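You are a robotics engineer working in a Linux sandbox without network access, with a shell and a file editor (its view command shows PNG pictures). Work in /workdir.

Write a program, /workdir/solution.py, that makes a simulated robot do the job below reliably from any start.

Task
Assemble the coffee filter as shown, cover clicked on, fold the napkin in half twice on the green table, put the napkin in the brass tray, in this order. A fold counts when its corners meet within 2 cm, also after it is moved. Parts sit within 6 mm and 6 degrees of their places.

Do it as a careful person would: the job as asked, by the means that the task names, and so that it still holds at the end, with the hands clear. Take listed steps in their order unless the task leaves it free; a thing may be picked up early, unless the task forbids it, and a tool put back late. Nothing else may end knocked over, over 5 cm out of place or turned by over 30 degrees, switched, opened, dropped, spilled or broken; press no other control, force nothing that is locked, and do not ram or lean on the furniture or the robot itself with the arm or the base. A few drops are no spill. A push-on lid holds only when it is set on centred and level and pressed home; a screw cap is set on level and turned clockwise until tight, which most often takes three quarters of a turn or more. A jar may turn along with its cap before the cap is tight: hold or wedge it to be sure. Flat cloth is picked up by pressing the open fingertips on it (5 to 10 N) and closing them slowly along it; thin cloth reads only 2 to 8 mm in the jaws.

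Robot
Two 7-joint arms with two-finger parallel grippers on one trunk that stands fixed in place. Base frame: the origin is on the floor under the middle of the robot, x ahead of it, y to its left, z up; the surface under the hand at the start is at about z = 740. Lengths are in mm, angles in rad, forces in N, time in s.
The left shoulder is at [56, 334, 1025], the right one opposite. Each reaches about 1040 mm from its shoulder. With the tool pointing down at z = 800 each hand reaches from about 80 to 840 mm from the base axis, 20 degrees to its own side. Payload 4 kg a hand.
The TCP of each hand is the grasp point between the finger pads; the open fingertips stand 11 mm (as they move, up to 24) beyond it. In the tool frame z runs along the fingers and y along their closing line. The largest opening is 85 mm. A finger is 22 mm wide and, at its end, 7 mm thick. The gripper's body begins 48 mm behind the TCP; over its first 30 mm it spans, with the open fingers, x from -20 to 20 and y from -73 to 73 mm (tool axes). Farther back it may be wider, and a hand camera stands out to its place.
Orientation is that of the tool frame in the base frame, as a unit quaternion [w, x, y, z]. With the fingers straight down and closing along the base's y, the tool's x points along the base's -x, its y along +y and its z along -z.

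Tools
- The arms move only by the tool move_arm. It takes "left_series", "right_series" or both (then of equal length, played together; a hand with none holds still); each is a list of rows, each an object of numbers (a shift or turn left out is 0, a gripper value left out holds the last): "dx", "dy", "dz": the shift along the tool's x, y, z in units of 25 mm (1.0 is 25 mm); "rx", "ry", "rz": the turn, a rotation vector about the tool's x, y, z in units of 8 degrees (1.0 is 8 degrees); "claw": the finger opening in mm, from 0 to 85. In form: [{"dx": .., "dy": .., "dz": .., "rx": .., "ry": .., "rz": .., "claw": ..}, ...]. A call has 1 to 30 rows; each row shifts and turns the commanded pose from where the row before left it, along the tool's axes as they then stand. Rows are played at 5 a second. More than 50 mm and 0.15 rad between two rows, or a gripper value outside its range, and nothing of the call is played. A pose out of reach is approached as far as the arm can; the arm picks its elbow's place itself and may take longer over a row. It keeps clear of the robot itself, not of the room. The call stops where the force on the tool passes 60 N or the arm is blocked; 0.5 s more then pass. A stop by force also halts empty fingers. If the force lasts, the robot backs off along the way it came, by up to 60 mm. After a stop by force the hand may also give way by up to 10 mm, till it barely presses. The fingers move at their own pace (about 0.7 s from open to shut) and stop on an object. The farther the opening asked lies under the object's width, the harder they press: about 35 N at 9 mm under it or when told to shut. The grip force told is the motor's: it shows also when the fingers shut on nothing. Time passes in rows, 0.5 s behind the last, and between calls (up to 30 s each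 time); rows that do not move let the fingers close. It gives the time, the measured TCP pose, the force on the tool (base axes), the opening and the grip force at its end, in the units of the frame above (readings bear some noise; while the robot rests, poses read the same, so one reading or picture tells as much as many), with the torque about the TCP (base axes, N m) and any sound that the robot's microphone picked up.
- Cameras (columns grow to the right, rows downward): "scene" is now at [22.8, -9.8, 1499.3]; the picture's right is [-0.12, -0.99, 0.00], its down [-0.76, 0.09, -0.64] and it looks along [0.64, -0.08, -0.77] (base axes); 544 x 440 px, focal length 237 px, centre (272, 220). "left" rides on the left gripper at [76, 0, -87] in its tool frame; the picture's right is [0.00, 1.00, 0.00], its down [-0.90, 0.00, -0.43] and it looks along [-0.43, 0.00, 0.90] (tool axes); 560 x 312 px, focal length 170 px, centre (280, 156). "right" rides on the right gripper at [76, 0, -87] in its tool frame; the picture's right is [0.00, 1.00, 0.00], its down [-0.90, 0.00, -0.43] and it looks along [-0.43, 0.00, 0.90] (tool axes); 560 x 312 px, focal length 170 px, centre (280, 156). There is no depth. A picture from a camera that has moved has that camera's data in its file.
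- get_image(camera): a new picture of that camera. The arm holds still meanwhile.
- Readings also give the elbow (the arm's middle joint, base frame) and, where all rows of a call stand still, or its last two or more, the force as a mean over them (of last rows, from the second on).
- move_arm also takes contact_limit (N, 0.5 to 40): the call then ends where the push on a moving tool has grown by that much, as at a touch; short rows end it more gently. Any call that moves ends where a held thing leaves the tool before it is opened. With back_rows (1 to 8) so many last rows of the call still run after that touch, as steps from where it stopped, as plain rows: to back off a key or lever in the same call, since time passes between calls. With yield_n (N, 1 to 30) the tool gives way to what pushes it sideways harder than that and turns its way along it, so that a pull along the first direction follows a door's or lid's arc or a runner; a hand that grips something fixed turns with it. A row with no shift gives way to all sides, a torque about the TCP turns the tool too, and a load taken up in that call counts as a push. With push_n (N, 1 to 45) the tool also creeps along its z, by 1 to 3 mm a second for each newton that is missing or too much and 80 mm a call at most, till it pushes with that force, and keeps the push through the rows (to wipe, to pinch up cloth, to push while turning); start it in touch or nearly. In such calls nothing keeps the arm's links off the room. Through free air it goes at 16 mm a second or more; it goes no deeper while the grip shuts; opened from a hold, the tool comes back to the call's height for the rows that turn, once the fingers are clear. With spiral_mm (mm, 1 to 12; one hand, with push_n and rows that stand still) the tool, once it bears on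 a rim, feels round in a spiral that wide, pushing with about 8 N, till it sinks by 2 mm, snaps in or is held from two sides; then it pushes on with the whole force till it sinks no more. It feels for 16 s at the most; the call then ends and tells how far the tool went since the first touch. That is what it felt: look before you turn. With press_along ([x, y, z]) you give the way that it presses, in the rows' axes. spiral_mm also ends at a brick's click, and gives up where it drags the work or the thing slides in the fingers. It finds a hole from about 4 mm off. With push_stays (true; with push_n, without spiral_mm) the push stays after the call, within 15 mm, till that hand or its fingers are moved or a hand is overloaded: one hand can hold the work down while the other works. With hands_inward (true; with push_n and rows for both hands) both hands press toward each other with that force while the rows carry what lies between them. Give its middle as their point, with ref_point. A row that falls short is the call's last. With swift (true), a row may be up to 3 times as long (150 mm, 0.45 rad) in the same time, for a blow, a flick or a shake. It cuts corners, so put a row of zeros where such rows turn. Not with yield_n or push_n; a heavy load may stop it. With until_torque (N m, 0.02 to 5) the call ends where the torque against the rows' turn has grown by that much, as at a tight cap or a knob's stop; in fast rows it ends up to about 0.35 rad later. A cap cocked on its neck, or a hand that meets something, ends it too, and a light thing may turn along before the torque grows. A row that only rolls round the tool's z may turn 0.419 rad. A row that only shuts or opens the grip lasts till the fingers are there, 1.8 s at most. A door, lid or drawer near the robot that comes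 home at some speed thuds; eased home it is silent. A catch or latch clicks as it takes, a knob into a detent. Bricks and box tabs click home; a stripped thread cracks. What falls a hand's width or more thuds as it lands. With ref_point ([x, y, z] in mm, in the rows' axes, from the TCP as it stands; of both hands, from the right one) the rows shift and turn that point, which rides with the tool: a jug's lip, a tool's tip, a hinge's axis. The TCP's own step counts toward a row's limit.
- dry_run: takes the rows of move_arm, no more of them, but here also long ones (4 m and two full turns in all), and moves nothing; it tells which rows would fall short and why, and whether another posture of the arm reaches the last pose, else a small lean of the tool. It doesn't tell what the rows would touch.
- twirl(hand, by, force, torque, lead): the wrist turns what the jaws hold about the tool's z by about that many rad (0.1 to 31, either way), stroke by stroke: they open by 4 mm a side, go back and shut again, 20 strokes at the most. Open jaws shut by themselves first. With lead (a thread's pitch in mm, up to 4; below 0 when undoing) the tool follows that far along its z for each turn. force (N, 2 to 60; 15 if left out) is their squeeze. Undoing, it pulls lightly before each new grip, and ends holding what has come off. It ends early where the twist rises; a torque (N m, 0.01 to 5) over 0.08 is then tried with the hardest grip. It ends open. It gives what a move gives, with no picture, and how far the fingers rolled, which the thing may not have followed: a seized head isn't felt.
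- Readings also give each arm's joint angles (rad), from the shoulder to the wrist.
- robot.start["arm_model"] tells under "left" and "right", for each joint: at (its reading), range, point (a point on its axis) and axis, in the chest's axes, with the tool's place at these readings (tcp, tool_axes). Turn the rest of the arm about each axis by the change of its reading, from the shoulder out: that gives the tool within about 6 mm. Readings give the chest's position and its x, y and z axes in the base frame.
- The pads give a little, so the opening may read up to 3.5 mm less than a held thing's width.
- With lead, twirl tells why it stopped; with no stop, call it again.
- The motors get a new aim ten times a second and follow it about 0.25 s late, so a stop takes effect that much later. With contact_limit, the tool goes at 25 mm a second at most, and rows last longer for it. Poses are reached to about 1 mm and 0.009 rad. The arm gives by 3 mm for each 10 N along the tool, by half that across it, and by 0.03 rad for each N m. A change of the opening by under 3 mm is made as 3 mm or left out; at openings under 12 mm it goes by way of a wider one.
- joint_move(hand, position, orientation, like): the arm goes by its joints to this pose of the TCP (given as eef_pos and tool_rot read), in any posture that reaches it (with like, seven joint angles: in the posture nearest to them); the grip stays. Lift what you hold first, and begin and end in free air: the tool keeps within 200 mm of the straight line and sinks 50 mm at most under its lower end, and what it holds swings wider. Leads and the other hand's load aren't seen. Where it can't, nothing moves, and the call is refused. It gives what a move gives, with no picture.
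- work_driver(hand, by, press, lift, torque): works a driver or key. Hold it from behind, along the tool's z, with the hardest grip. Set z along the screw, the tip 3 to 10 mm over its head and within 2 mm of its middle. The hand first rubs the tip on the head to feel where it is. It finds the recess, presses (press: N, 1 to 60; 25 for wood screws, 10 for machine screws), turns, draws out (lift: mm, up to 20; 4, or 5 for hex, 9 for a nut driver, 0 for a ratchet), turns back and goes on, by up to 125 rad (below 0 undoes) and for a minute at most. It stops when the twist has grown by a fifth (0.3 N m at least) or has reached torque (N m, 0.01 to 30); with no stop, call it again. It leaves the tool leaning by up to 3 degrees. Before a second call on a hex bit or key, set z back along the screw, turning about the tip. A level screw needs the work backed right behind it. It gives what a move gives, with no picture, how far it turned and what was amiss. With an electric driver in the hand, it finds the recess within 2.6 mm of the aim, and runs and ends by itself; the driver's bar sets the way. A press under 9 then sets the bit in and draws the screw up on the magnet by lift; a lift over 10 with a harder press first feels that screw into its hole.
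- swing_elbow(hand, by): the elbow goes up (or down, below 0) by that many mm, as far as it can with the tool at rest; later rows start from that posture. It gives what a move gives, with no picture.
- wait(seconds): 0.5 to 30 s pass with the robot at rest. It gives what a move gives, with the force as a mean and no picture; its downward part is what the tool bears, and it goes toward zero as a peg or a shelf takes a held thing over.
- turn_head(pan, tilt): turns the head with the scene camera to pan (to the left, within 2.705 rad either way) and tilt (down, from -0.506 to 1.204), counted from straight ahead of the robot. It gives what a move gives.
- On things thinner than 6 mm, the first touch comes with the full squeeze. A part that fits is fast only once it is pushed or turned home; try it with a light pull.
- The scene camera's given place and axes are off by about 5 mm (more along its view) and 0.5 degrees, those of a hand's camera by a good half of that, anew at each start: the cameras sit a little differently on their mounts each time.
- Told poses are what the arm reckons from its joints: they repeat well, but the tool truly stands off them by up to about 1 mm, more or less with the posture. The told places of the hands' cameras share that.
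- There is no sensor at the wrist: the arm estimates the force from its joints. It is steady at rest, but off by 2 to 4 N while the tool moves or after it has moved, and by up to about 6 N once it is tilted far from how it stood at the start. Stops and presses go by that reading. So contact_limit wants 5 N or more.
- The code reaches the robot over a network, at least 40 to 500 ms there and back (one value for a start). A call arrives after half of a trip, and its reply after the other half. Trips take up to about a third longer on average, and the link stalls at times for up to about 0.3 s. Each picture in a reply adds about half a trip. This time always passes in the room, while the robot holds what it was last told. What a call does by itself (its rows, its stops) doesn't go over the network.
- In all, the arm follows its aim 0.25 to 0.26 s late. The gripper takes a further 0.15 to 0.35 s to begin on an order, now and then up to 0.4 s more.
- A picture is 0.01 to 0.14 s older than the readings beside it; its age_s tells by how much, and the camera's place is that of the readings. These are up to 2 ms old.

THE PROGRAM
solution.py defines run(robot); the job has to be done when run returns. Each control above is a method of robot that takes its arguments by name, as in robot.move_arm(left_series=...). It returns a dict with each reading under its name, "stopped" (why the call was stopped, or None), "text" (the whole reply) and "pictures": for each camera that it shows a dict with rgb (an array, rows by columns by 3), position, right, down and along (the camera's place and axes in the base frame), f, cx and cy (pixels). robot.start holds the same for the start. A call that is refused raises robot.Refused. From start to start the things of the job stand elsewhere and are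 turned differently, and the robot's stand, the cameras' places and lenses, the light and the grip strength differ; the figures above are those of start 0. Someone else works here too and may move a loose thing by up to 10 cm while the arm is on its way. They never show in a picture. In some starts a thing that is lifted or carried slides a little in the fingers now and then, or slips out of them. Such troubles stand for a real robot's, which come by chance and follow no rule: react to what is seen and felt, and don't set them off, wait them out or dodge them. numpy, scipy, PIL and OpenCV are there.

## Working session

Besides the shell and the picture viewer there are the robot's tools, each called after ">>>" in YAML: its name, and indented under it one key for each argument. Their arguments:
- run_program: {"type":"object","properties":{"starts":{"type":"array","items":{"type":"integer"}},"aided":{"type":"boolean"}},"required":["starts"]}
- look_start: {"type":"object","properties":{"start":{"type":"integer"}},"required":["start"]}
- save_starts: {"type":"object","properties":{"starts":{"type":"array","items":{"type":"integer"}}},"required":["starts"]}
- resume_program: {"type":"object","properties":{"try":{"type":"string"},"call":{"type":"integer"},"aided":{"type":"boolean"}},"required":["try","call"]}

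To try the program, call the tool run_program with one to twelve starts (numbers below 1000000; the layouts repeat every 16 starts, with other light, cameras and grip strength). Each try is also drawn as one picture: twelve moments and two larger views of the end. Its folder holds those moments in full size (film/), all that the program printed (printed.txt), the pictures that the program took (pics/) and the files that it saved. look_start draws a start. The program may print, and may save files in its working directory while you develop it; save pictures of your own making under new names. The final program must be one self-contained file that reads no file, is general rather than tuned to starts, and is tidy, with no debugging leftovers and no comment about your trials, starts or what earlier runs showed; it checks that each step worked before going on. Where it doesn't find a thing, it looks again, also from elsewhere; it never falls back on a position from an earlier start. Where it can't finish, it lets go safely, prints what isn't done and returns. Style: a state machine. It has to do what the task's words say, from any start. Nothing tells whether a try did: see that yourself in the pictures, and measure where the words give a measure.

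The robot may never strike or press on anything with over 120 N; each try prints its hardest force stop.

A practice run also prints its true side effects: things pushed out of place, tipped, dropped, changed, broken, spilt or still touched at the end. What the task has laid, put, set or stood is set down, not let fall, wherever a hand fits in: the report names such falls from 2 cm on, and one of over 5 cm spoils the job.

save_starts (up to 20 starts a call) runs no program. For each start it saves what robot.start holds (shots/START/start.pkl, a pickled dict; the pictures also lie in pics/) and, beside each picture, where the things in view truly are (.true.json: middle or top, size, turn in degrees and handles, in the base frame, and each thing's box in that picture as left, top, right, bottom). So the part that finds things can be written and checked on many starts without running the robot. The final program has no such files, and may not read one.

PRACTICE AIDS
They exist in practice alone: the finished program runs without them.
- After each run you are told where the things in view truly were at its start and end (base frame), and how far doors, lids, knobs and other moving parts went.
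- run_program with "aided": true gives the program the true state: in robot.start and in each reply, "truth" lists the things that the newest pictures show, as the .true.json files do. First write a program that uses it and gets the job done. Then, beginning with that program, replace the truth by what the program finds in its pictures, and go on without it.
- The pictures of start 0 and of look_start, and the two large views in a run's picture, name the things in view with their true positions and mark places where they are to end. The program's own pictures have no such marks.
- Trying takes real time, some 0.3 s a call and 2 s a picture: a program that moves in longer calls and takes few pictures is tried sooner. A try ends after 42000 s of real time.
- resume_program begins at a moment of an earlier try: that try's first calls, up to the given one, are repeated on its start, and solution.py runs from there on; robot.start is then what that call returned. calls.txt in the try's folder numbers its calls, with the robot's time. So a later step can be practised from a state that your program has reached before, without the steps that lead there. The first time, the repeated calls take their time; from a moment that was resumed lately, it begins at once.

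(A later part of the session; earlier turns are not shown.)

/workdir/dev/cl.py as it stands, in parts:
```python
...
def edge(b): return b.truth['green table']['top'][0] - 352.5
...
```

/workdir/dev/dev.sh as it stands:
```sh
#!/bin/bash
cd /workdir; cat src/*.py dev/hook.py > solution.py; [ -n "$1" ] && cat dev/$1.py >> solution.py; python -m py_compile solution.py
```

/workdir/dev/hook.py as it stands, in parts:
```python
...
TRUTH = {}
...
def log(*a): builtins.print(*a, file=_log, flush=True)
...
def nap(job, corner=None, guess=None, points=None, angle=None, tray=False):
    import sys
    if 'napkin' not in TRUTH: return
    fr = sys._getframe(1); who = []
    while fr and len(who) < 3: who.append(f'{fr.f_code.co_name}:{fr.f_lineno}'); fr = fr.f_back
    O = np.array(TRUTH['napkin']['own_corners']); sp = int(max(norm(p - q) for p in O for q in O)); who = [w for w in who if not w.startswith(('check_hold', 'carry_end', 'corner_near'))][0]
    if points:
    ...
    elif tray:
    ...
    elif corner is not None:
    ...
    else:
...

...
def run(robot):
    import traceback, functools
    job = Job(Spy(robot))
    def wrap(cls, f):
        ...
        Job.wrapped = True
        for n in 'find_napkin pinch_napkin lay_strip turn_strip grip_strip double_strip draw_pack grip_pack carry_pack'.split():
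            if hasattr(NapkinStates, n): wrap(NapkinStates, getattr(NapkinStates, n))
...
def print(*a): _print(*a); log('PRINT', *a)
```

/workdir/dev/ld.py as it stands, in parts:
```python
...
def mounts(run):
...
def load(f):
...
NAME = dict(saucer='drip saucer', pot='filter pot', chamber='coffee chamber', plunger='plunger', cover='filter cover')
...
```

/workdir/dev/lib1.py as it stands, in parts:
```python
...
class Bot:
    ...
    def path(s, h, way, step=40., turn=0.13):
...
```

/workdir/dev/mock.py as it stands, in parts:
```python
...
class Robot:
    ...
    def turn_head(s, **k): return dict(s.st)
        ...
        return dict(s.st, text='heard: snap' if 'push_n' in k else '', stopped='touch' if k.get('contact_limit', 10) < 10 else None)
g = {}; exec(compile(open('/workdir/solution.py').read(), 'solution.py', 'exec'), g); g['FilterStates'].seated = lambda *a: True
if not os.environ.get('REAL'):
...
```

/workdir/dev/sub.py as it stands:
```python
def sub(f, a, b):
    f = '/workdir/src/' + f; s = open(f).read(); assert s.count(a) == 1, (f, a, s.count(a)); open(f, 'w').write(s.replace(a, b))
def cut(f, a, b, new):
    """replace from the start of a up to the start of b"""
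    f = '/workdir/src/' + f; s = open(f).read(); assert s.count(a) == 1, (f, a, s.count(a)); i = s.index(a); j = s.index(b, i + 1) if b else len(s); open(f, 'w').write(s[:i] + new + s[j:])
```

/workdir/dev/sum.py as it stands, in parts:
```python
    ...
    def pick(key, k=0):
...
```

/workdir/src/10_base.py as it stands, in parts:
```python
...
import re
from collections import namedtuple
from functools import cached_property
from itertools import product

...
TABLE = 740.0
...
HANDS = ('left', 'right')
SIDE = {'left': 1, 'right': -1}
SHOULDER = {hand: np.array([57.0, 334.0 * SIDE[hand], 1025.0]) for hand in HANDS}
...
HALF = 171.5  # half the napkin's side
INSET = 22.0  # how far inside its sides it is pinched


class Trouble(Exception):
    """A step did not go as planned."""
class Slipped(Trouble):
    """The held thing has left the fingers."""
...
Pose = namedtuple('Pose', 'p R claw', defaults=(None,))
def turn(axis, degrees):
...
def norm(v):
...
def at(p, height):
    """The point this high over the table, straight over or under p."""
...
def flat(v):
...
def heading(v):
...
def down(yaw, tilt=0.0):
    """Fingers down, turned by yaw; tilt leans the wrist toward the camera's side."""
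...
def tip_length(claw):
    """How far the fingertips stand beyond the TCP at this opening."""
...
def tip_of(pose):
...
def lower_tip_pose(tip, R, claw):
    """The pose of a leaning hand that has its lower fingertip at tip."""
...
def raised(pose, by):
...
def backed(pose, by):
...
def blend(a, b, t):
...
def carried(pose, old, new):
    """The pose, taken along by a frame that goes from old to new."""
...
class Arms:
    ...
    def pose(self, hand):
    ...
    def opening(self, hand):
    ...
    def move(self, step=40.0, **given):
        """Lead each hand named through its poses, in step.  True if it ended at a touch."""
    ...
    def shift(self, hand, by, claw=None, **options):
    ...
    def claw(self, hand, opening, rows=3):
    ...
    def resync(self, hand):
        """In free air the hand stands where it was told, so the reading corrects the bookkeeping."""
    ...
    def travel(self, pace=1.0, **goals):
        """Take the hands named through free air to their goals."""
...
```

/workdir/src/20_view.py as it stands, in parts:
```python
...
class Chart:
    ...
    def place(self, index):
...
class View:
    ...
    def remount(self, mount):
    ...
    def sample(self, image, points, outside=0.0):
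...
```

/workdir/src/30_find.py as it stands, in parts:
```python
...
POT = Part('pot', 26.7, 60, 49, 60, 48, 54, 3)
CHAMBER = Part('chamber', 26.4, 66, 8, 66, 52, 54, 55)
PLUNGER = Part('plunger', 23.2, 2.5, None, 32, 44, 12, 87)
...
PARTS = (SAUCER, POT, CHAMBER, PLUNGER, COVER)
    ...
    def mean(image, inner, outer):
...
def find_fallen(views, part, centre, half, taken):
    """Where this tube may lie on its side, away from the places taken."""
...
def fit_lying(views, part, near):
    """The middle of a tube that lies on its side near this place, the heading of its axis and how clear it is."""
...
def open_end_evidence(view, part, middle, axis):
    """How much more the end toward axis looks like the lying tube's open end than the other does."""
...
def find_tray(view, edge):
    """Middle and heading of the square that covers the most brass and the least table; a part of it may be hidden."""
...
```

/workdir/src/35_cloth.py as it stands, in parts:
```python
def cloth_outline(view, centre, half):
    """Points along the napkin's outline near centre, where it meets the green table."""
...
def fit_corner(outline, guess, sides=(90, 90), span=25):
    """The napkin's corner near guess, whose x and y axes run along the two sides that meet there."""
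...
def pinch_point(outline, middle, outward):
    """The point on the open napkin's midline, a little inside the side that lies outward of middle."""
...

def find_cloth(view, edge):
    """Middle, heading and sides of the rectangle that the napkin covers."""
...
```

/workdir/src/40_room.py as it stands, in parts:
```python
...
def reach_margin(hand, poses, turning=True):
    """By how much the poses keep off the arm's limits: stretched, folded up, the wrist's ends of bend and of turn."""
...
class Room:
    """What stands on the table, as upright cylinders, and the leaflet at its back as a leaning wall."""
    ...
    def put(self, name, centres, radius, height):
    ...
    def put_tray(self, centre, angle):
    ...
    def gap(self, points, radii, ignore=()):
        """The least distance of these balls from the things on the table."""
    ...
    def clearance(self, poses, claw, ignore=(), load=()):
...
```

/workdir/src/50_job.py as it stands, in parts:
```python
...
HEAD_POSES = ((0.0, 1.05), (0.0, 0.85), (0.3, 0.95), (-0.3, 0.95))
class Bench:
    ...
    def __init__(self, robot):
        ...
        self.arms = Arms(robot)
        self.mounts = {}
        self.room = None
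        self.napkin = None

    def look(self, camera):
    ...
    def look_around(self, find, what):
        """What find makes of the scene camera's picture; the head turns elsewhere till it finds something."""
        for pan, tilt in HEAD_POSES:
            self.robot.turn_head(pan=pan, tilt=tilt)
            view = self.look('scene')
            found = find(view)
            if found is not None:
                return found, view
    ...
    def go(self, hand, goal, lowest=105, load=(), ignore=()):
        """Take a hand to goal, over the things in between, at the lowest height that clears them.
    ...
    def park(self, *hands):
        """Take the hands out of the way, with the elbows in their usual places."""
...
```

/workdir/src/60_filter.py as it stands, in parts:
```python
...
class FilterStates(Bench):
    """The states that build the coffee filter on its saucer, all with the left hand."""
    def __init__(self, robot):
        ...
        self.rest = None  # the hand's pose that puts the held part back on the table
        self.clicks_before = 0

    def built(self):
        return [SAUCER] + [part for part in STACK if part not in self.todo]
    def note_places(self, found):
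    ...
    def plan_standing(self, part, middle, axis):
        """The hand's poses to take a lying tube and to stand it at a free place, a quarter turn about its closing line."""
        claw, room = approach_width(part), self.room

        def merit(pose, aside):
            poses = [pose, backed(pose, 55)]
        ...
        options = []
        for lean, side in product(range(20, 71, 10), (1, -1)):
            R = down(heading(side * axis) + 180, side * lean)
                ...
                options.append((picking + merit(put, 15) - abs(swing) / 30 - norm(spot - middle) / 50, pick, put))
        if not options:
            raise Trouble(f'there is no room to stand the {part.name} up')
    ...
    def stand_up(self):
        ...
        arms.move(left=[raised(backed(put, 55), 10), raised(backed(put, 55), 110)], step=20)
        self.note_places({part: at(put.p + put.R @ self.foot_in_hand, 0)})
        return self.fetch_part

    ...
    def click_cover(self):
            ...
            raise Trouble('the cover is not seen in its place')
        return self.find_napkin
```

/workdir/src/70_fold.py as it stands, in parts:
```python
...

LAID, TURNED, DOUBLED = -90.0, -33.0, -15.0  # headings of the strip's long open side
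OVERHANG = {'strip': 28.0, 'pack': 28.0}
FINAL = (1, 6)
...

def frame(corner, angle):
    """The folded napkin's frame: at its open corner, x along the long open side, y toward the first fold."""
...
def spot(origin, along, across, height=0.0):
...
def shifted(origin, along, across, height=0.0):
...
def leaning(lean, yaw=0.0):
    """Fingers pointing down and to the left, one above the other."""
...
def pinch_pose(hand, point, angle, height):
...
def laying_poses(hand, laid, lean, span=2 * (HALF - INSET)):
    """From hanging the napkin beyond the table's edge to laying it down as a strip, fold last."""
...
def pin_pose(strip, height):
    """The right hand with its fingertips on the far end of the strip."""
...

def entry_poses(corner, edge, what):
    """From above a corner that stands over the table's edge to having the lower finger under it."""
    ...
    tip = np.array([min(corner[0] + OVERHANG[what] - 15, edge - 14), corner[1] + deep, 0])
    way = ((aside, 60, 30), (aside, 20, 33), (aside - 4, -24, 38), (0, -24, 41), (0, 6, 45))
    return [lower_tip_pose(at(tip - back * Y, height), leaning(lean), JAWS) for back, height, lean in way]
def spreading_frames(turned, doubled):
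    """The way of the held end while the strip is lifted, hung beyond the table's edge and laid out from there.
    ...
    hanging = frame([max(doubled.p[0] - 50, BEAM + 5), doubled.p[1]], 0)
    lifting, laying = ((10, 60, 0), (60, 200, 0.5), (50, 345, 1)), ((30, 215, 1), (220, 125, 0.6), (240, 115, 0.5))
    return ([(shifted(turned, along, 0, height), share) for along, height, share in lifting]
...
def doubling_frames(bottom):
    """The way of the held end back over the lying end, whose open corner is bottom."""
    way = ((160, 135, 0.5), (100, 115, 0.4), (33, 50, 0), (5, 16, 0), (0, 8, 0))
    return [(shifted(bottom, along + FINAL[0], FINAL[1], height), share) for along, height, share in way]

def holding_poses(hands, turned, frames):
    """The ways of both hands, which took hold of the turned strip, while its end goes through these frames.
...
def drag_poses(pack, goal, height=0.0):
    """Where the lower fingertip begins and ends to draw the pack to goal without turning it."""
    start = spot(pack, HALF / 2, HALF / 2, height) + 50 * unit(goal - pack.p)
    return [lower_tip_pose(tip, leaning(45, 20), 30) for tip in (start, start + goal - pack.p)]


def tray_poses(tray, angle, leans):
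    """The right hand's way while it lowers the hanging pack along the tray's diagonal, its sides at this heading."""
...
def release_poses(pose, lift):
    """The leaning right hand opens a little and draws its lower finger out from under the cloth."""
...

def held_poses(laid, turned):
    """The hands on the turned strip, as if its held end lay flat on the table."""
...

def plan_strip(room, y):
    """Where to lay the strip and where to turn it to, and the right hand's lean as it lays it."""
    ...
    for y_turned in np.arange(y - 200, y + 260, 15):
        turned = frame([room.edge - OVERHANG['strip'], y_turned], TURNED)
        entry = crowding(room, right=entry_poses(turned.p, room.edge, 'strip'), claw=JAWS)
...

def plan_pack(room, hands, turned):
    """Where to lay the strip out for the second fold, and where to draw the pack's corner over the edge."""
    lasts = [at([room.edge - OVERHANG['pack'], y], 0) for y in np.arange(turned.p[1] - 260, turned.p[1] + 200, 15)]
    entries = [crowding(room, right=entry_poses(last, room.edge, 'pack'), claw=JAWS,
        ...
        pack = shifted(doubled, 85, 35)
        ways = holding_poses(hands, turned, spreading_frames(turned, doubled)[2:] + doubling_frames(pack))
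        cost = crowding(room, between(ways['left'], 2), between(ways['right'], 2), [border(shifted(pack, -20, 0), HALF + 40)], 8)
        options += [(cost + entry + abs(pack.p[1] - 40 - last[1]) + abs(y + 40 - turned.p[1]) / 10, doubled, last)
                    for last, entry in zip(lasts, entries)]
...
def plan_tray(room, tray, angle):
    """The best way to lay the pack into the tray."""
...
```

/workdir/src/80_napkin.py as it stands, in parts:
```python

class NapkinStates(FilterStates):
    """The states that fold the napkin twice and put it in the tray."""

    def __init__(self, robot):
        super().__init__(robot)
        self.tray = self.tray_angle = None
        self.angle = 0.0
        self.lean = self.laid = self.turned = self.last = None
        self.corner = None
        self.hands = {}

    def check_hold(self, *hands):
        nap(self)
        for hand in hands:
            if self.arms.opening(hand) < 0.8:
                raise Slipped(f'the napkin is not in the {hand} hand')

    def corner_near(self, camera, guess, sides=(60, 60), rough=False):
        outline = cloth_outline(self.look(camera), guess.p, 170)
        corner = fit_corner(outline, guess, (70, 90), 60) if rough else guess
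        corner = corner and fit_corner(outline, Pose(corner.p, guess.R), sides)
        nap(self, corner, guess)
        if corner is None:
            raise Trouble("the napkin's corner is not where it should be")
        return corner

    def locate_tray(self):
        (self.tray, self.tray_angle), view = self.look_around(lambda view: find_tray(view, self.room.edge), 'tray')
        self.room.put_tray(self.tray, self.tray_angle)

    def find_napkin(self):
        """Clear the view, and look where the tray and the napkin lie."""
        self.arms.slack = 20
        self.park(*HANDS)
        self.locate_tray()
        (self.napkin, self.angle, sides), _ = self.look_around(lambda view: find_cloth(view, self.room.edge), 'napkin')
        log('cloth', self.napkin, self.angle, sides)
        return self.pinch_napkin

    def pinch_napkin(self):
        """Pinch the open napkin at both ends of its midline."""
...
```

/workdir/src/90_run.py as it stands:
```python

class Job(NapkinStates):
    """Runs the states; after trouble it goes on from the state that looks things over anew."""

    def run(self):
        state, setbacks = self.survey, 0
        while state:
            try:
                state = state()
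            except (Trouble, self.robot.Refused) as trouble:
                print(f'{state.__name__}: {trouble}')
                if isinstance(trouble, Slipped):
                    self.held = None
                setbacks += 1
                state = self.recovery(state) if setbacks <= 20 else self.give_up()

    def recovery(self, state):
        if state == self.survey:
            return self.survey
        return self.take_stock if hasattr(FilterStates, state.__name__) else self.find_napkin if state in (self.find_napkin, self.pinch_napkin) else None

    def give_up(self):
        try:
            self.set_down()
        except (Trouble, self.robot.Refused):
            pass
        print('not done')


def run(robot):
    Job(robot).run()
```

```bash
cd /workdir && python - <<'E'
import sys; sys.path.insert(0, 'dev')
from sub import *
f = '70_fold.py'
cut(f, 'LAID, TURNED, DOUBLED =', 'def frame(', '''LAID, TURNED, DOUBLED = -90.0, -32.0, -15.0  # headings of the strip's long open side
OVERHANG = 28.0  # how far a corner stands over the table's edge to be taken
PINCH, JAWS = 44.0, 60.0  # openings before a pinch and before a grip by the faces
SAG, PITCH = 20.0, 33.0  # while the strip hangs: how far the left hand sinks and the right hand pitches
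MEET = (-5, 3)  # where the held corner is aimed at, from the lying one, as the cloth settles when it is let go


''')
cut(f, 'def entry_poses(', '    way = ((aside', '''def entry_poses(corner, edge, what, overhang=OVERHANG):
    """From above a corner that stands over the table's edge to having the lower finger under it."""
    deep, aside = (15, 60) if what == 'strip' else (19, 48)
    tip = np.array([min(corner[0] + overhang, edge) - 15.5, corner[1] + deep, 0])
''')
sub(f, 'along + FINAL[0], FINAL[1], height', 'along + MEET[0], MEET[1], height')
cut(f, 'def held_poses(', 'def plan_strip', '')
sub(f, "frame([room.edge - OVERHANG['strip'], y_turned], TURNED)", "frame([room.edge - OVERHANG, y_turned], TURNED)")
sub(f, "at([room.edge - OVERHANG['pack'], y], 0)", "at([room.edge - OVERHANG, y], 0)")
sub(f, "(240, 115, 0.5))", "(240, 115, 0.5))")
sub(f, "((10, 60, 0), (60, 200, 0.5)", "((15, 70, 0), (60, 200, 0.5)")
sub(f, """    return [lower_tip_pose(tip, leaning(45, 20), 30) for tip in (start, start + goal - pack.p)]
""", """    return [lower_tip_pose(tip, leaning(45, 20), 30) for tip in (start, start + goal - pack.p)]
""")
sub('35_cloth.py', 'def find_cloth(', '''def cloth_at_edge(view, edge, y):
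    """Whether cloth lies along the table's edge, where a corner stood over it at this y."""
    band = np.array([[[edge + dx, y + dy, TABLE + 2] for dy in range(0, 60, 2)] for dx in range(2, 14, 2)])
    red, blue, light = np.moveaxis(view.sample(view.tints, band), -1, 0)
    log('at edge', np.mean((red > 0.7) & (blue > -0.3) & (light > -1.6)))
    return np.mean((red > 0.7) & (blue > -0.3) & (light > -1.6)) > 0.12


def find_cloth(''')
open('src/80_napkin.py', 'w').write('''

class NapkinStates(FilterStates):
    """The states that fold the napkin twice and put it in the tray."""

    def __init__(self, robot):
        super().__init__(robot)
        self.tray = self.tray_angle = None
        self.angle = 0.0
        self.folds = 0
        self.corner = None  # the folded napkin's frame, where it was last seen or put
        self.goal = None  # where that frame has to be for the next step
        self.overhang = OVERHANG
        self.gripped = None  # the hands' poses as the right one shut on a corner

    def check_hold(self, *hands):
        nap(self)
        for hand in hands:
            if self.arms.opening(hand) < 0.8:
                raise Slipped(f'the napkin is not in the {hand} hand')

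    def corner_in(self, view, guess, sides=(60, 60), rough=False):
        """The napkin's corner near guess, or None."""
        outline = cloth_outline(view, guess.p, 170)
        corner = fit_corner(outline, guess, (70, 110), 60) if rough else guess
        corner = corner and fit_corner(outline, Pose(corner.p, guess.R), sides)
        nap(self, corner, guess)
        return corner

    def note_tray(self, tray, angle):
        self.tray, self.tray_angle = tray, angle
        self.room.put_tray(tray, angle)

    def find_napkin(self):
        """Clear the view, and look where the tray and the open napkin lie."""
        self.arms.slack = 20
        self.park(*HANDS)
        self.note_tray(*self.look_around(lambda view: find_tray(view, self.room.edge), 'tray')[0])
        (self.napkin, self.angle, sides), _ = self.look_around(lambda view: find_cloth(view, self.room.edge), 'napkin')
        log('cloth', self.napkin, self.angle, sides)
        if sides.min() < 1.75 * HALF:
            raise Trouble('the napkin does not lie open')
        return self.pinch_napkin

    def pinch_napkin(self):
        """Pinch the open napkin at both ends of its midline, and lift it a little."""
        arms, middle, angle = self.arms, self.napkin, self.angle
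        points = {hand: middle + turn(Z, angle) @ Y * SIDE[hand] * (HALF - INSET) for hand in HANDS}
        arms.travel(**{hand: pinch_pose(hand, points[hand], angle, 170) for hand in HANDS})
        for _ in range(3):
            arms.move(**{hand: [pinch_pose(hand, points[hand], angle, 18)] for hand in HANDS})
            outlines = {hand: cloth_outline(self.look(hand), middle, 260) for hand in HANDS}
            before = points
            points = {hand: pinch_point(outlines[hand], middle, turn(Z, angle) @ Y * SIDE[hand]) for hand in HANDS}
            if any(point is None for point in points.values()):
                raise Trouble('the napkin is not where it was')
            middle, angle = (points['left'] + points['right']) / 2, heading(points['left'] - points['right']) - 90.9
            nap(self, points=points, angle=angle)
            if max(norm(points[hand] - before[hand]) for hand in HANDS) < 12:
                break
        self.napkin, self.angle = middle, angle
        arms.move(**{hand: [pinch_pose(hand, points[hand], angle, height) for height in (13.5, 6.5, 3)] for hand in HANDS})
        openings = [PINCH] * 3 + list(np.linspace(PINCH, 13, 7)[1:]) + [0]
        arms.move(**{hand: [arms.aim[hand]._replace(claw=claw) for claw in openings] for hand in HANDS}, push_n=8)
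        self.check_hold(*HANDS)
        arms.move(**{hand: [Pose(at(arms.aim[hand].p, 70), arms.aim[hand].R)] for hand in HANDS}, step=25)
        for hand in HANDS:
            arms.resync(hand)
        self.check_hold(*HANDS)
        return self.lay_strip

    def put_napkin_down(self):
        """Lower the hands that are shut to the table, and open them."""
        arms = self.arms
        shut = {hand: arms.aim[hand] for hand in HANDS if arms.opening(hand) < 12}
        if shut:
            nearest, _, lowest = np.min([tip_of(pose) for pose in shut.values()], axis=0)
            ahead, sink = max(self.room.edge + 60 - nearest, 0) * X, max(lowest - TABLE - 15, 0) * Z
            arms.move(**{hand: [pose._replace(p=pose.p + ahead)] for hand, pose in shut.items()}, step=20)
            arms.move(**{hand: [pose._replace(p=pose.p + ahead - sink)] for hand, pose in shut.items()}, contact_limit=10)
            arms.move(**{hand: [arms.aim[hand]._replace(claw=PINCH)] * 4 for hand in shut})
        return self.find_napkin

    def lay_strip(self):
        """Lift the napkin till its halves hang side by side, and lay it down folded, wiping it over the table's edge."""
        arms = self.arms
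        lean, self.corner, self.goal = plan_strip(self.room, self.napkin[1])
        span = norm(arms.aim['left'].p - arms.aim['right'].p)
        back = turn(Z, self.angle) @ X * (self.room.edge - 25 - self.napkin[0])
        ways = {}
        for hand in HANDS:
            top = arms.aim[hand]._replace(p=at(arms.aim[hand].p, 204))
            ways[hand] = [top, top._replace(p=top.p + back + 5 * Z), *laying_poses(hand, self.corner, lean, span)]
        arms.move(**{hand: way[:4] for hand, way in ways.items()}, step=25)
        self.check_hold(*HANDS)
        arms.move(**{hand: way[4:] for hand, way in ways.items()}, step=20)
        self.check_hold(*HANDS)
        arms.claw('right', 20)
        arms.move(right=[backed(arms.aim['right'], 25)], step=25)
        self.folds = 1
        return self.turn_strip

    def turn_strip(self):
        """Slide the strip round, held by the left hand and pinned by the right, till its corner is over the edge."""
        arms, now, goal = self.arms, self.corner, self.goal
        self.go('right', pin_pose(now, 45), lowest=60)
        arms.move(right=[pin_pose(now, height) for height in (13, 6, 3)])
        arms.move(right=[arms.aim['right']] * 3, push_n=7)
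        count = int(norm(pin_pose(now, 0).p - pin_pose(goal, 0).p) / 11) + 3
        frames = [blend(now, goal, (1 - np.cos(t)) / 2) for t in np.linspace(0, np.pi, count + 1)[1:]]
        arms.move(**{hand: [carried(arms.aim[hand], now, to) for to in frames] for hand in HANDS})
        self.corner = goal
        arms.shift('right', 20 * Z, step=20)
        self.go('right', entry_poses(goal.p, self.room.edge, 'strip')[0])
        corner = self.corner_in(self.look('right'), goal, (110, 100))
        if corner is None:
            raise Trouble("the napkin's corner is not where it should be")
        self.corner = frame(corner.p, TURNED)
        return self.grip_strip if -8 < corner.p[0] - goal.p[0] < 4 else self.turn_strip

    def find_corner(self):
        """Look for the folded napkin's open corner anew, with the right hand out of the way."""
        self.park('right')
        self.corner, _ = self.look_around(lambda view: self.corner_in(view, self.corner, (90, 110), True), "napkin's corner")
        return self.turn_strip if self.folds == 1 else self.draw_pack

    def grip_faces(self, what):
        """Bring the lower finger under the overhanging corner, lift it a little and shut the upper finger on it."""
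        arms = self.arms
        self.gripped = None
        above, *way, lifted = entry_poses(self.corner.p, self.room.edge, what, self.overhang)
        self.go('right', above, lowest=70)
        if arms.move(right=way, step=10, contact_limit=15):
            self.room.edge -= 2
            raise Trouble("the hand met the table's edge")
        arms.move(right=[lifted], step=6)
        tip = lifted.p + lifted.R @ [0, -np.sign(lifted.R[2, 1]) * JAWS / 2, tip_length(JAWS)]
        shut = lower_tip_pose(tip, lifted.R, 2)._replace(claw=0)
        arms.move(right=[lower_tip_pose(tip, lifted.R, claw) for claw in (50, 40, 31, 22, 13)] + [shut] * 4)
        self.gripped = dict(arms.aim)
        self.check_hold('right')

    def check_layers(self):
        if cloth_at_edge(self.look('scene'), self.room.edge, self.corner.p[1]):
            raise Trouble('a layer of the napkin was left behind')

    def let_go(self, lift):
        self.arms.move(right=release_poses(self.arms.aim['right'], lift), step=12)

    def give_corner_back(self):
        """Put the corner down where it was taken, to take it again with more of it over the table's edge."""
        if self.gripped:
            self.arms.move(**{hand: [pose] for hand, pose in self.gripped.items()}, step=15)
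        self.gripped = None
        self.let_go(70)
        self.overhang = OVERHANG + 4
        self.goal = self.goal._replace(p=at([self.room.edge - self.overhang, self.goal.p[1]], 0))
        if self.folds == 2:
            self.drag(self.corner.p + 70 * X)
        return self.find_corner

    def end_poses(self, frames):
        """The hands' ways while the strip's held end goes through these frames."""
        level = {hand: raised(self.gripped[hand], -by) for hand, by in (('left', 16), ('right', 6))}
        return holding_poses(level, self.corner, frames)

    def carry_end(self, frames):
        self.arms.move(**self.end_poses(frames), step=25)
        self.check_hold(*HANDS)

    def grip_strip(self):
        """Take both layers of the strip's open corner, and lift that end a little."""
        self.grip_faces('strip')
        self.carry_end([(shifted(self.corner, 15, 0, 70), 0)])
        self.check_layers()
        return self.double_strip

    def double_strip(self):
        """Lay the strip out anew by its held end, and bring that end back onto the other."""
        arms = self.arms
        doubled, self.goal = plan_pack(self.room, self.end_poses, self.corner)
        frames = spreading_frames(self.corner, doubled)
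        for part in (frames[:3], frames[3:5], frames[5:]):
            self.carry_end(part)
        guess = frame(doubled.p + [46, 22, 0], DOUBLED - 3)
        bottom, _ = self.look_around(lambda view: self.corner_in(view, guess, rough=True), "napkin's lying end")
        for part, creep, sides in ((slice(0, 2), 10, (60, 60)), (slice(2, 3), 5, (40, 90))):
            self.carry_end(doubling_frames(frame(bottom.p, DOUBLED))[part])
            guess = shifted(bottom, creep, 0)
            bottom = self.corner_in(self.look('scene'), guess, sides) or guess
        self.carry_end(doubling_frames(frame(bottom.p, DOUBLED))[3:])
        self.let_go(20)
        arms.claw('left', 20, rows=1)
        arms.shift('left', 40 * Z, step=20)
        self.corner, self.folds, self.overhang = bottom, 2, OVERHANG
        self.park('left')
        return self.draw_pack

    def drag(self, goal):
        """Press a fingertip on the pack and draw it till its open corner is at goal."""
        arms = self.arms
        start, end = drag_poses(self.corner, goal)
        self.go('right', raised(start, 45), lowest=70)
        arms.move(right=[raised(start, 15)], step=25)
        if not arms.move(right=[raised(start, -10)], step=3, contact_limit=6):
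            raise Trouble('the folded napkin was not felt')
        arms.move(right=[end._replace(p=at(end.p, arms.aim['right'].p[2] - TABLE))], step=8)
        self.corner = self.corner._replace(p=goal)
        arms.shift('right', 30 * Z, step=15)

    def draw_pack(self):
        """Look at the pack from close by, and draw it till its open corner stands over the table's edge."""
        self.go('right', lower_tip_pose(spot(self.corner, 0, -20, 70), leaning(25, 20), 30), lowest=70)
        corner = self.corner_in(self.look('right'), self.corner)
        if corner is None:
            raise Trouble("the napkin's corner is not where it should be")
        self.corner = corner
        self.drag(self.goal.p)
        return self.grip_pack

    def grip_pack(self):
        """Take all four layers of the pack's open corner, and lift it."""
        self.grip_faces('pack')
        way = lifting_poses(self.arms.aim['right'], self.corner)
        self.arms.move(right=way[:2], step=25)
        self.check_layers()
        self.arms.move(right=way[2:], step=25)
        self.check_hold('right')
        return self.carry_pack

    def carry_pack(self):
        """Carry the pack to the tray by its corner, lower it along the tray's diagonal and let go."""
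        arms = self.arms
        for _ in range(3):
            way = plan_tray(self.room, self.tray, self.tray_angle)
            arms.move(right=way[:1], step=30)
            self.check_hold('right')
            tray, angle = find_tray(self.look('scene'), self.room.edge) or (self.tray, self.tray_angle)
            log('tray again', tray - self.tray, angle - self.tray_angle)
            if norm(tray - self.tray) < 15 and abs((angle - self.tray_angle + 45) % 90 - 45) < 8:
                break
            self.note_tray(tray, angle)
        arms.move(right=way[1:], step=20)
        self.check_hold('right')
        self.let_go(60)
        return self.check_tray

    def check_tray(self):
        """Take the hands away, and see that the napkin lies folded in the tray."""
        self.park(*HANDS)
        (middle, _, sides), view = self.look_around(lambda view: find_cloth(view, self.room.edge), 'napkin')
        tray, angle = find_tray(view, self.room.edge) or (self.tray, self.tray_angle)
        nap(self, tray=True); log('final', (middle - tray) @ turn(Z, angle), sides, tray - self.tray)
        if np.abs(sides - HALF).max() > 45:
            raise Trouble('the napkin does not lie folded')
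        if np.abs((middle - tray) @ turn(Z, angle)).max() > 45:
            raise Trouble('the napkin does not lie in the tray')
''')
f = '70_fold.py'
sub(f, '''    lifting, laying = ((15, 70, 0), (60, 200, 0.5), (50, 345, 1)), ''', '''    lifting, laying = ((60, 200, 0.5), (50, 345, 1)), ''')
sub(f, 'def plan_pack(room, hands, turned):', 'def plan_pack(room, end_poses, turned):')
sub(f, "ways = holding_poses(hands, turned, spreading_frames(turned, doubled)[2:] + doubling_frames(pack))", "ways = end_poses(spreading_frames(turned, doubled)[1:] + doubling_frames(pack))")
sub(f, "abs(y + 40 - turned.p[1]) / 10, doubled, last)", "abs(y + 40 - turned.p[1]) / 10, doubled, frame(last, DOUBLED))")
sub(f, "def tray_poses(", '''def lifting_poses(hand, pack):
    """The right hand's way while it lifts the pack by its corner, till the pack hangs free."""
    inward = pack.R @ [1, 1, 0]
    return [hand._replace(p=hand.p + by * inward + height * Z) for by, height in ((10, 50), (35, 95), (80, 170), (100, 260))]


def tray_poses(''')
open('src/90_run.py', 'w').write('''

class Job(NapkinStates):
    """Runs the states.  Each one returns the next; after trouble, the table of recoveries names it."""

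    def recoveries(self):
        table = {self.survey: [self.survey],
                 self.take_stock: [self.take_stock, self.fetch_part, self.stand_up, self.stack_part, self.lift_off,
                                   self.click_cover],
                 self.put_napkin_down: [self.pinch_napkin, self.lay_strip],
                 self.find_napkin: [self.find_napkin],
                 self.find_corner: [self.find_corner, self.turn_strip, self.draw_pack, self.give_corner_back],
                 self.give_corner_back: [self.grip_strip, self.grip_pack],
                 self.check_tray: [self.check_tray]}
        return {state: recovery for recovery, states in table.items() for state in states}

    def run(self):
        state, recoveries, troubles = self.survey, self.recoveries(), Counter()
        for _ in range(MOST_STATES):
            try:
                state = state()
                if state is None:
                    return print('The filter is assembled, and the napkin lies folded in the tray.')
            except (Trouble, self.robot.Refused) as trouble:
                print(f'{state.__name__}: {trouble}')
                if isinstance(trouble, Slipped):
                    self.held = None
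                troubles[state, str(trouble)] += 1
                if state not in recoveries or troubles[state, str(trouble)] > MOST_REPEATS:
                    break
                state = recoveries[state]
        self.give_up()

    def give_up(self):
        """Put down what is held, take the hands away and tell what is not done."""
        steps = [self.put_napkin_down if self.clicked else self.set_down] + [partial(self.park, hand) for hand in HANDS]
        for step in steps if self.room else ():
            with suppress(Trouble, self.robot.Refused):
                step()
        undone = [f'the {part.name} is not in its place' for part in self.todo]
        undone += ['the cover is not clicked on'] * (not self.clicked)
        undone += [f'the napkin has {self.folds} of its 2 folds'] * (self.folds < 2)
        print('Not done:', '; '.join(undone + ['the napkin is not seen lying folded in the tray']))


def run(robot):
    Job(robot).run()
''')
sub('10_base.py', "from collections import namedtuple\nfrom functools import cached_property\n", "from collections import Counter, namedtuple\nfrom contextlib import suppress\nfrom functools import cached_property, partial\n")
sub('10_base.py', "INSET = 22.0  # how far inside its sides it is pinched\n", "INSET = 22.0  # how far inside its sides it is pinched\nMOST_STATES, MOST_REPEATS = 100, 6  # the job is given up after so many states, or after one trouble so many times\n")
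sub('60_filter.py', "        self.clicks_before = 0\n", "        self.clicks_before = 0\n        self.clicked = False\n")
sub('60_filter.py', "        return self.find_napkin\n", "        self.clicked = True\n        return self.find_napkin\n")
sub('50_job.py', '''        for pan, tilt in HEAD_POSES:
            self.robot.turn_head(pan=pan, tilt=tilt)
''', '''        for pan, tilt in HEAD_POSES:
            if self.head != (pan, tilt):
                self.robot.turn_head(pan=pan, tilt=tilt)
                self.head = (pan, tilt)
''')
sub('50_job.py', "        self.mounts = {}\n        self.room = None\n", "        self.mounts = {}\n        self.head = None\n        self.room = None\n")
E
sed -i "s/'find_napkin pinch_napkin lay_strip/'take_stock find_napkin pinch_napkin lay_strip/; s/'check_hold', 'carry_end', 'corner_near'/'check_hold', 'carry_end', 'corner_in', '<lambda>'/; s/while fr and len(who) < 3: who.append(f'{fr.f_code.co_name}:{fr.f_lineno}'); fr = fr.f_back/while fr and len(who) < 5: who.append(f'{fr.f_code.co_name}:{fr.f_lineno}'); fr = fr.f_back/; s/'corner_in', '<lambda>'/'corner_in', '<lambda>', 'look_around'/" dev/hook.py; grep -n "recover\|wrap(" dev/hook.py; dev/dev.sh && python dev/mock.py 063_start1 | tail -8
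```

```text
65:    def wrap(cls, f):
72:            if hasattr(NapkinStates, n): wrap(NapkinStates, getattr(NapkinStates, n))
stack_part: the pot has slid in the fingers
stack_part: the pot has slid in the fingers
stack_part: the pot has slid in the fingers
stack_part: the pot has slid in the fingers
stack_part: the pot has slid in the fingers
stack_part: the pot has slid in the fingers
stack_part: the pot has slid in the fingers
Not done: the pot is not in its place; the chamber is not in its place; the plunger is not in its place; the cover is not in its place; the cover is not clicked on; the napkin has 0 of its 2 folds; the napkin is not seen lying folded in the tray
```

```bash
cd /workdir && sed -i "s/g\['FilterStates'\].seated = lambda \*a: True/g['FilterStates'].seated = lambda *a: True; g['FilterStates'].still_held = lambda *a: 0; g['cloth_at_edge'] = lambda *a: False/" dev/mock.py && cat > dev/x3.py <<'E'

import os as _os
_S = int(_os.getcwd().split('start')[-1]) if 'start' in _os.getcwd() else 0
_TOPPLE = _S >= 100 and _S < 1000
class _End(BaseException): pass
if _TOPPLE:
    _rng = np.random.default_rng(_S); _left = [POT, CHAMBER]; _fetch = FilterStates.fetch_part
    def fetch_part(self):
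        part, arms = self.todo[0], self.arms
        if part is PLUNGER: raise RuntimeError('experiment over')
        nxt = _fetch(self)
        if part not in _left or nxt != self.stack_part: return nxt
        _left.remove(part); home = self.places[part]; opts = []
        for dx, dy, swing in product(range(-150, 151, 50), range(-150, 151, 50), range(-90, 91, 30)):
            s = home + [dx, dy, 0]
            if not (80 < s[0] - self.room.edge < 390 and self.napkin[1] + 250 < s[1] < max(p[1] for p in self.places.values()) + 20): continue
            P = Pose(at(s, 45), down(heading(s - SHOULDER['left']) + 180 + swing, max(self.tilt - 78, -80)))
            opts.append((min(self.room.clearance([P, backed(P, 55)], 80, [part]), 15) + min(reach_margin('left', [P, backed(P, 55)]) - 15, 15) + min(self.room.gap((P.p + 20 * P.R[:, 2])[None], 0, [part]) - 70, 10) - norm([dx, dy]) / 100, P))
        P = max(opts, key=lambda o: o[0])[1]
        self.go('left', raised(P, 25), 120, self.load(), [part]); arms.shift('left', -45 * Z, step=3, contact_limit=6)
        self.held = None; arms.claw('left', 80); arms.move(left=[raised(backed(P, 55), 10), raised(backed(P, 55), 110)], step=20)
        self.look('left'); self.look('scene'); t = TRUTH[NAME[part.name]]; log('LAID', t)
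        c = np.array(t['centre']); self.note_places({part: at(c, 0)}); a = heading(-P.R[:, 2])
        R = max((down(a + k) for k in (0, 180)), key=lambda R: reach_margin('left', [Pose(c, R)]))
        try:
            self.go('left', Pose(c + 60 * Z, R, 80)); arms.move(left=[Pose(c + 4 * Z, R)], step=5, contact_limit=10); arms.claw('left', 0, rows=1); arms.shift('left', 70 * Z, step=16)
            opts = []
            for _ in range(200):
                s = home + [*_rng.uniform(-60, 60, 2), 0]; P = Pose(at(s, 31), down(_rng.uniform(0, 360)))
                opts.append((min(self.room.clearance([P], 80, [part]), 6) + min(reach_margin('left', [P, raised(P, 70)]), 10) + min(self.room.gap(P.p[None], 0, [part]) - 50, 0) + min(s[0] - self.room.edge - 60, 0) + min(s[1] - self.napkin[1] - 235, 0), P))
            P = max(opts, key=lambda o: o[0])[1]
            self.go('left', raised(P, 20), 110, [(0, 0, 0, 40)], [part]); arms.shift('left', -30 * Z, step=3, contact_limit=6); arms.claw('left', 80); arms.shift('left', 100 * Z)
            log('OPEN END', part.name, round((a + heading(P.R[:, 0]) - heading(R[:, 0])) % 360))
        except Trouble as e: log('SETUP', e); arms.claw('left', 80); log('OPEN END', part.name, round(a % 360))
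        self.note_places({part: home})
        return self.take_stock
    FilterStates.fetch_part = fetch_part
E
dev/dev.sh x3 && python dev/mock.py 063_start1 | tail -8; grep -c . /tmp/mock/log.txt
cat > /tmp/ps.py <<'E'
import sys; sys.path.insert(0, '/workdir/dev')
from ld import *
import ld
ld.log = print; ld.TRUTH = {}; ld.NAME = NAME
class R: start = pickle.load(open('/workdir/shots/0/start.pkl', 'rb'))
for r, ns in (('066_start16', (150, 152, 155)), ('066_start18', (29, 31, 33))):
    vs = [load(f'/workdir/runs/{r}/p{n:03d}.pkl') for n in ns]
    for v in vs: v.remount(mounts(r)['left'])
    T = vs[0].truth; j = FilterStates(R); j.room = Room(T['green table']['top'][0] - 352.5); j.napkin = np.array(T['napkin']['centre']) if 'centre' in T['napkin'] else None
    j.note_places({p: at(T[NAME[p.name]]['centre'], 0) for p in PARTS})
    t0 = time.time(); print(find_fallen(vs[:2], POT, at([j.room.edge + 240, j.napkin[1] + 390], 0), 290, [j.places[p] for p in PARTS if p is not POT]), time.time() - t0)
    mid, a, s = fit_lying(vs, POT, j.places[POT]); print(a, [np.round(open_end_evidence(v, POT, mid, turn(Z, a) @ X), 2).tolist() for v in vs])
    for b in range(0, 360, 45):
        t0 = time.time(); pick, put = j.plan_standing(POT, mid, turn(Z, b) @ X); print(b, pick.p, [round(np.degrees(np.arcsin(-p.R[2, 0]))) for p in (pick, put)], put.p, '%.1fs' % (time.time() - t0))
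E
python /tmp/ps.py | grep -v "^$" | paste - - | cut -c1-200
```

```text
check_tray: the napkin does not lie folded
check_tray: the napkin does not lie folded
check_tray: the napkin does not lie folded
check_tray: the napkin does not lie folded
check_tray: the napkin does not lie folded
check_tray: the napkin does not lie folded
check_tray: the napkin does not lie folded
Not done: the napkin is not seen lying folded in the tray
274
fallen [777.3 203.2 766.7] 0.8379316	[777.3 203.2 740. ] 3.22997784614563
44.5 [[0.39, -0.12], [0.3, 0.0], [0.29, -0.06]]	plan standing -136.0113643838473
0 [783.5 204.  771.4] [20, -70] [675.3 300.  775.7] 0.0s	plan standing -75.1137447162596
45 [781.8 208.  771.4] [20, -70] [675.3 300.  775.7] 0.0s	plan standing 55.569817408414586
90 [777.8 210.5 771. ] [30, -60] [673.5 254.6 776.5] 0.1s	plan standing 96.37088038568427
135 [772.7 209.1 770.5] [40, -50] [674.  254.5 777.2] 0.1s	plan standing 102.70105328465404
180 [770.6 204.  770.5] [-40, 50] [678.3 257.8 777.2] 0.1s	plan standing 95.6477220756626
225 [773.2 199.4 771. ] [30, -60] [673.5 254.6 776.5] 0.1s	plan standing 9.012101332322976
270 [777.8 198.3 771.4] [20, -70] [675.3 300.  775.7] 0.1s	plan standing -103.91666354492271
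315 [781.8 200.  771.4] [20, -70] [675.3 300.  775.7] 0.0s	fallen [558.9 494.4 766.7] 0.8829008
[558.9 494.4 740. ] 4.069148540496826	115.5 [[-0.35, 0.0], [0.32, 0.7], [0.33, 0.0]]
plan standing 51.26104302748596	0 [565.1 494.4 771.4] [20, -70] [556.2 490.9 775.7] 0.4s
plan standing 65.1938371432317	45 [563.4 498.4 771.4] [20, -70] [556.2 490.9 775.7] 0.3s
plan standing 102.0819976629616	90 [559.4 500.1 771.4] [20, -70] [556.2 490.9 775.7] 0.4s
plan standing 106.466	135 [555.4 498.4 771.4] [20, -70] [556.2 490.9 775.7] 0.4s
plan standing 104.92993816517478	180 [551.6 494.4 769.9] [-50, 40] [461.4 496.9 777.8] 0.3s
plan standing 106.466	225 [554.3 489.3 770.5] [40, -50] [555.7 495.2 777.2] 0.4s
plan standing 102.0819976629616	270 [559.4 488.7 771.4] [20, -70] [556.2 490.9 775.7] 0.4s
plan standing 65.19383714323182	315 [563.4 490.4 771.4] [20, -70] [556.2 490.9 775.7] 0.3s
```

```bash
cd /workdir && python - <<'E'
import sys; sys.path.insert(0, 'dev')
from sub import *
f = '60_filter.py'
sub(f, '''        """The hand's poses to take a lying tube and to stand it at a free place, a quarter turn about its closing line."""''',
'''        """The hand's poses to take a lying tube and to stand it at a free place, a quarter turn about its closing line.

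        Where the hand cannot lean far enough for that, the tube is first laid down again at a better place.
        """''')
cut(f, "        for lean, side in product(range(20, 71, 10)", "        if not options:", '''        for lean, side in product(range(-20, 71, 10), (1, -1)):
            R = down(heading(side * axis) + 180, side * lean)
            pick = backed(Pose(middle + 4 * axis, R), 5)
            foot, picking = R.T @ (middle - part.height / 2 * axis - pick.p), merit(pick, 0)
            for spot, swing in product(spots, range(-90, 91, 30) if lean >= 20 else (-90, 90)):
                outward = spot - SHOULDER['left']
                if lean >= 20:
                    R = down(heading(outward) + 180 + swing, side * (lean - 90))
                    put, cost = Pose(spot - R @ foot, R), abs(swing) / 30 + norm(spot - middle) / 50
                else:
                    put = Pose(at(spot, pick.p[2] - TABLE), down(heading(outward) + 180 + swing, side * lean))
                    cost = 35 + abs(norm(flat(outward)) - 480) / 10
                options.append((picking + merit(put, 15) - cost, pick, put))
''')
sub(f, "        self.note_places({part: at(put.p + put.R @ self.foot_in_hand, 0)})\n", "        self.note_places({part: at(carried(Pose(middle, pick.R), pick, put).p, 0)})\n")
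E
python /tmp/ps.py | grep -v "^$" | paste - - | cut -c1-200 | head -10; dev/dev.sh x3;  python dev/mock.py 063_start1 | tail -1
```

```text
fallen [777.3 203.2 766.7] 0.8379316	[777.3 203.2 740. ] 5.242460250854492
44.5 [[0.39, -0.12], [0.3, 0.0], [0.29, -0.06]]	plan standing 63.36210968468746
0 [780.1 204.  771.4] [-20, -20] [627.8 254.  771.4] 0.1s	plan standing 48.73559318144843
45 [779.4 205.6 771.4] [-20, -20] [627.8 254.  771.4] 0.1s	plan standing 55.569817408414586
90 [777.8 210.5 771. ] [30, -60] [673.5 254.6 776.5] 0.1s	plan standing 96.37088038568427
135 [772.7 209.1 770.5] [40, -50] [674.  254.5 777.2] 0.1s	plan standing 102.70105328465404
180 [770.6 204.  770.5] [-40, 50] [678.3 257.8 777.2] 0.1s	plan standing 95.6477220756626
225 [773.2 199.4 771. ] [30, -60] [673.5 254.6 776.5] 0.1s	plan standing 14.532633212722992
270 [777.8 201.7 771.4] [-20, -20] [627.8 254.  771.4] 0.1s	plan standing 48.73559318144843
315 [779.4 202.4 771.4] [-20, -20] [627.8 254.  771.4] 0.1s	fallen [558.9 494.4 766.7] 0.8829008
Not done: the napkin is not seen lying folded in the tray
```

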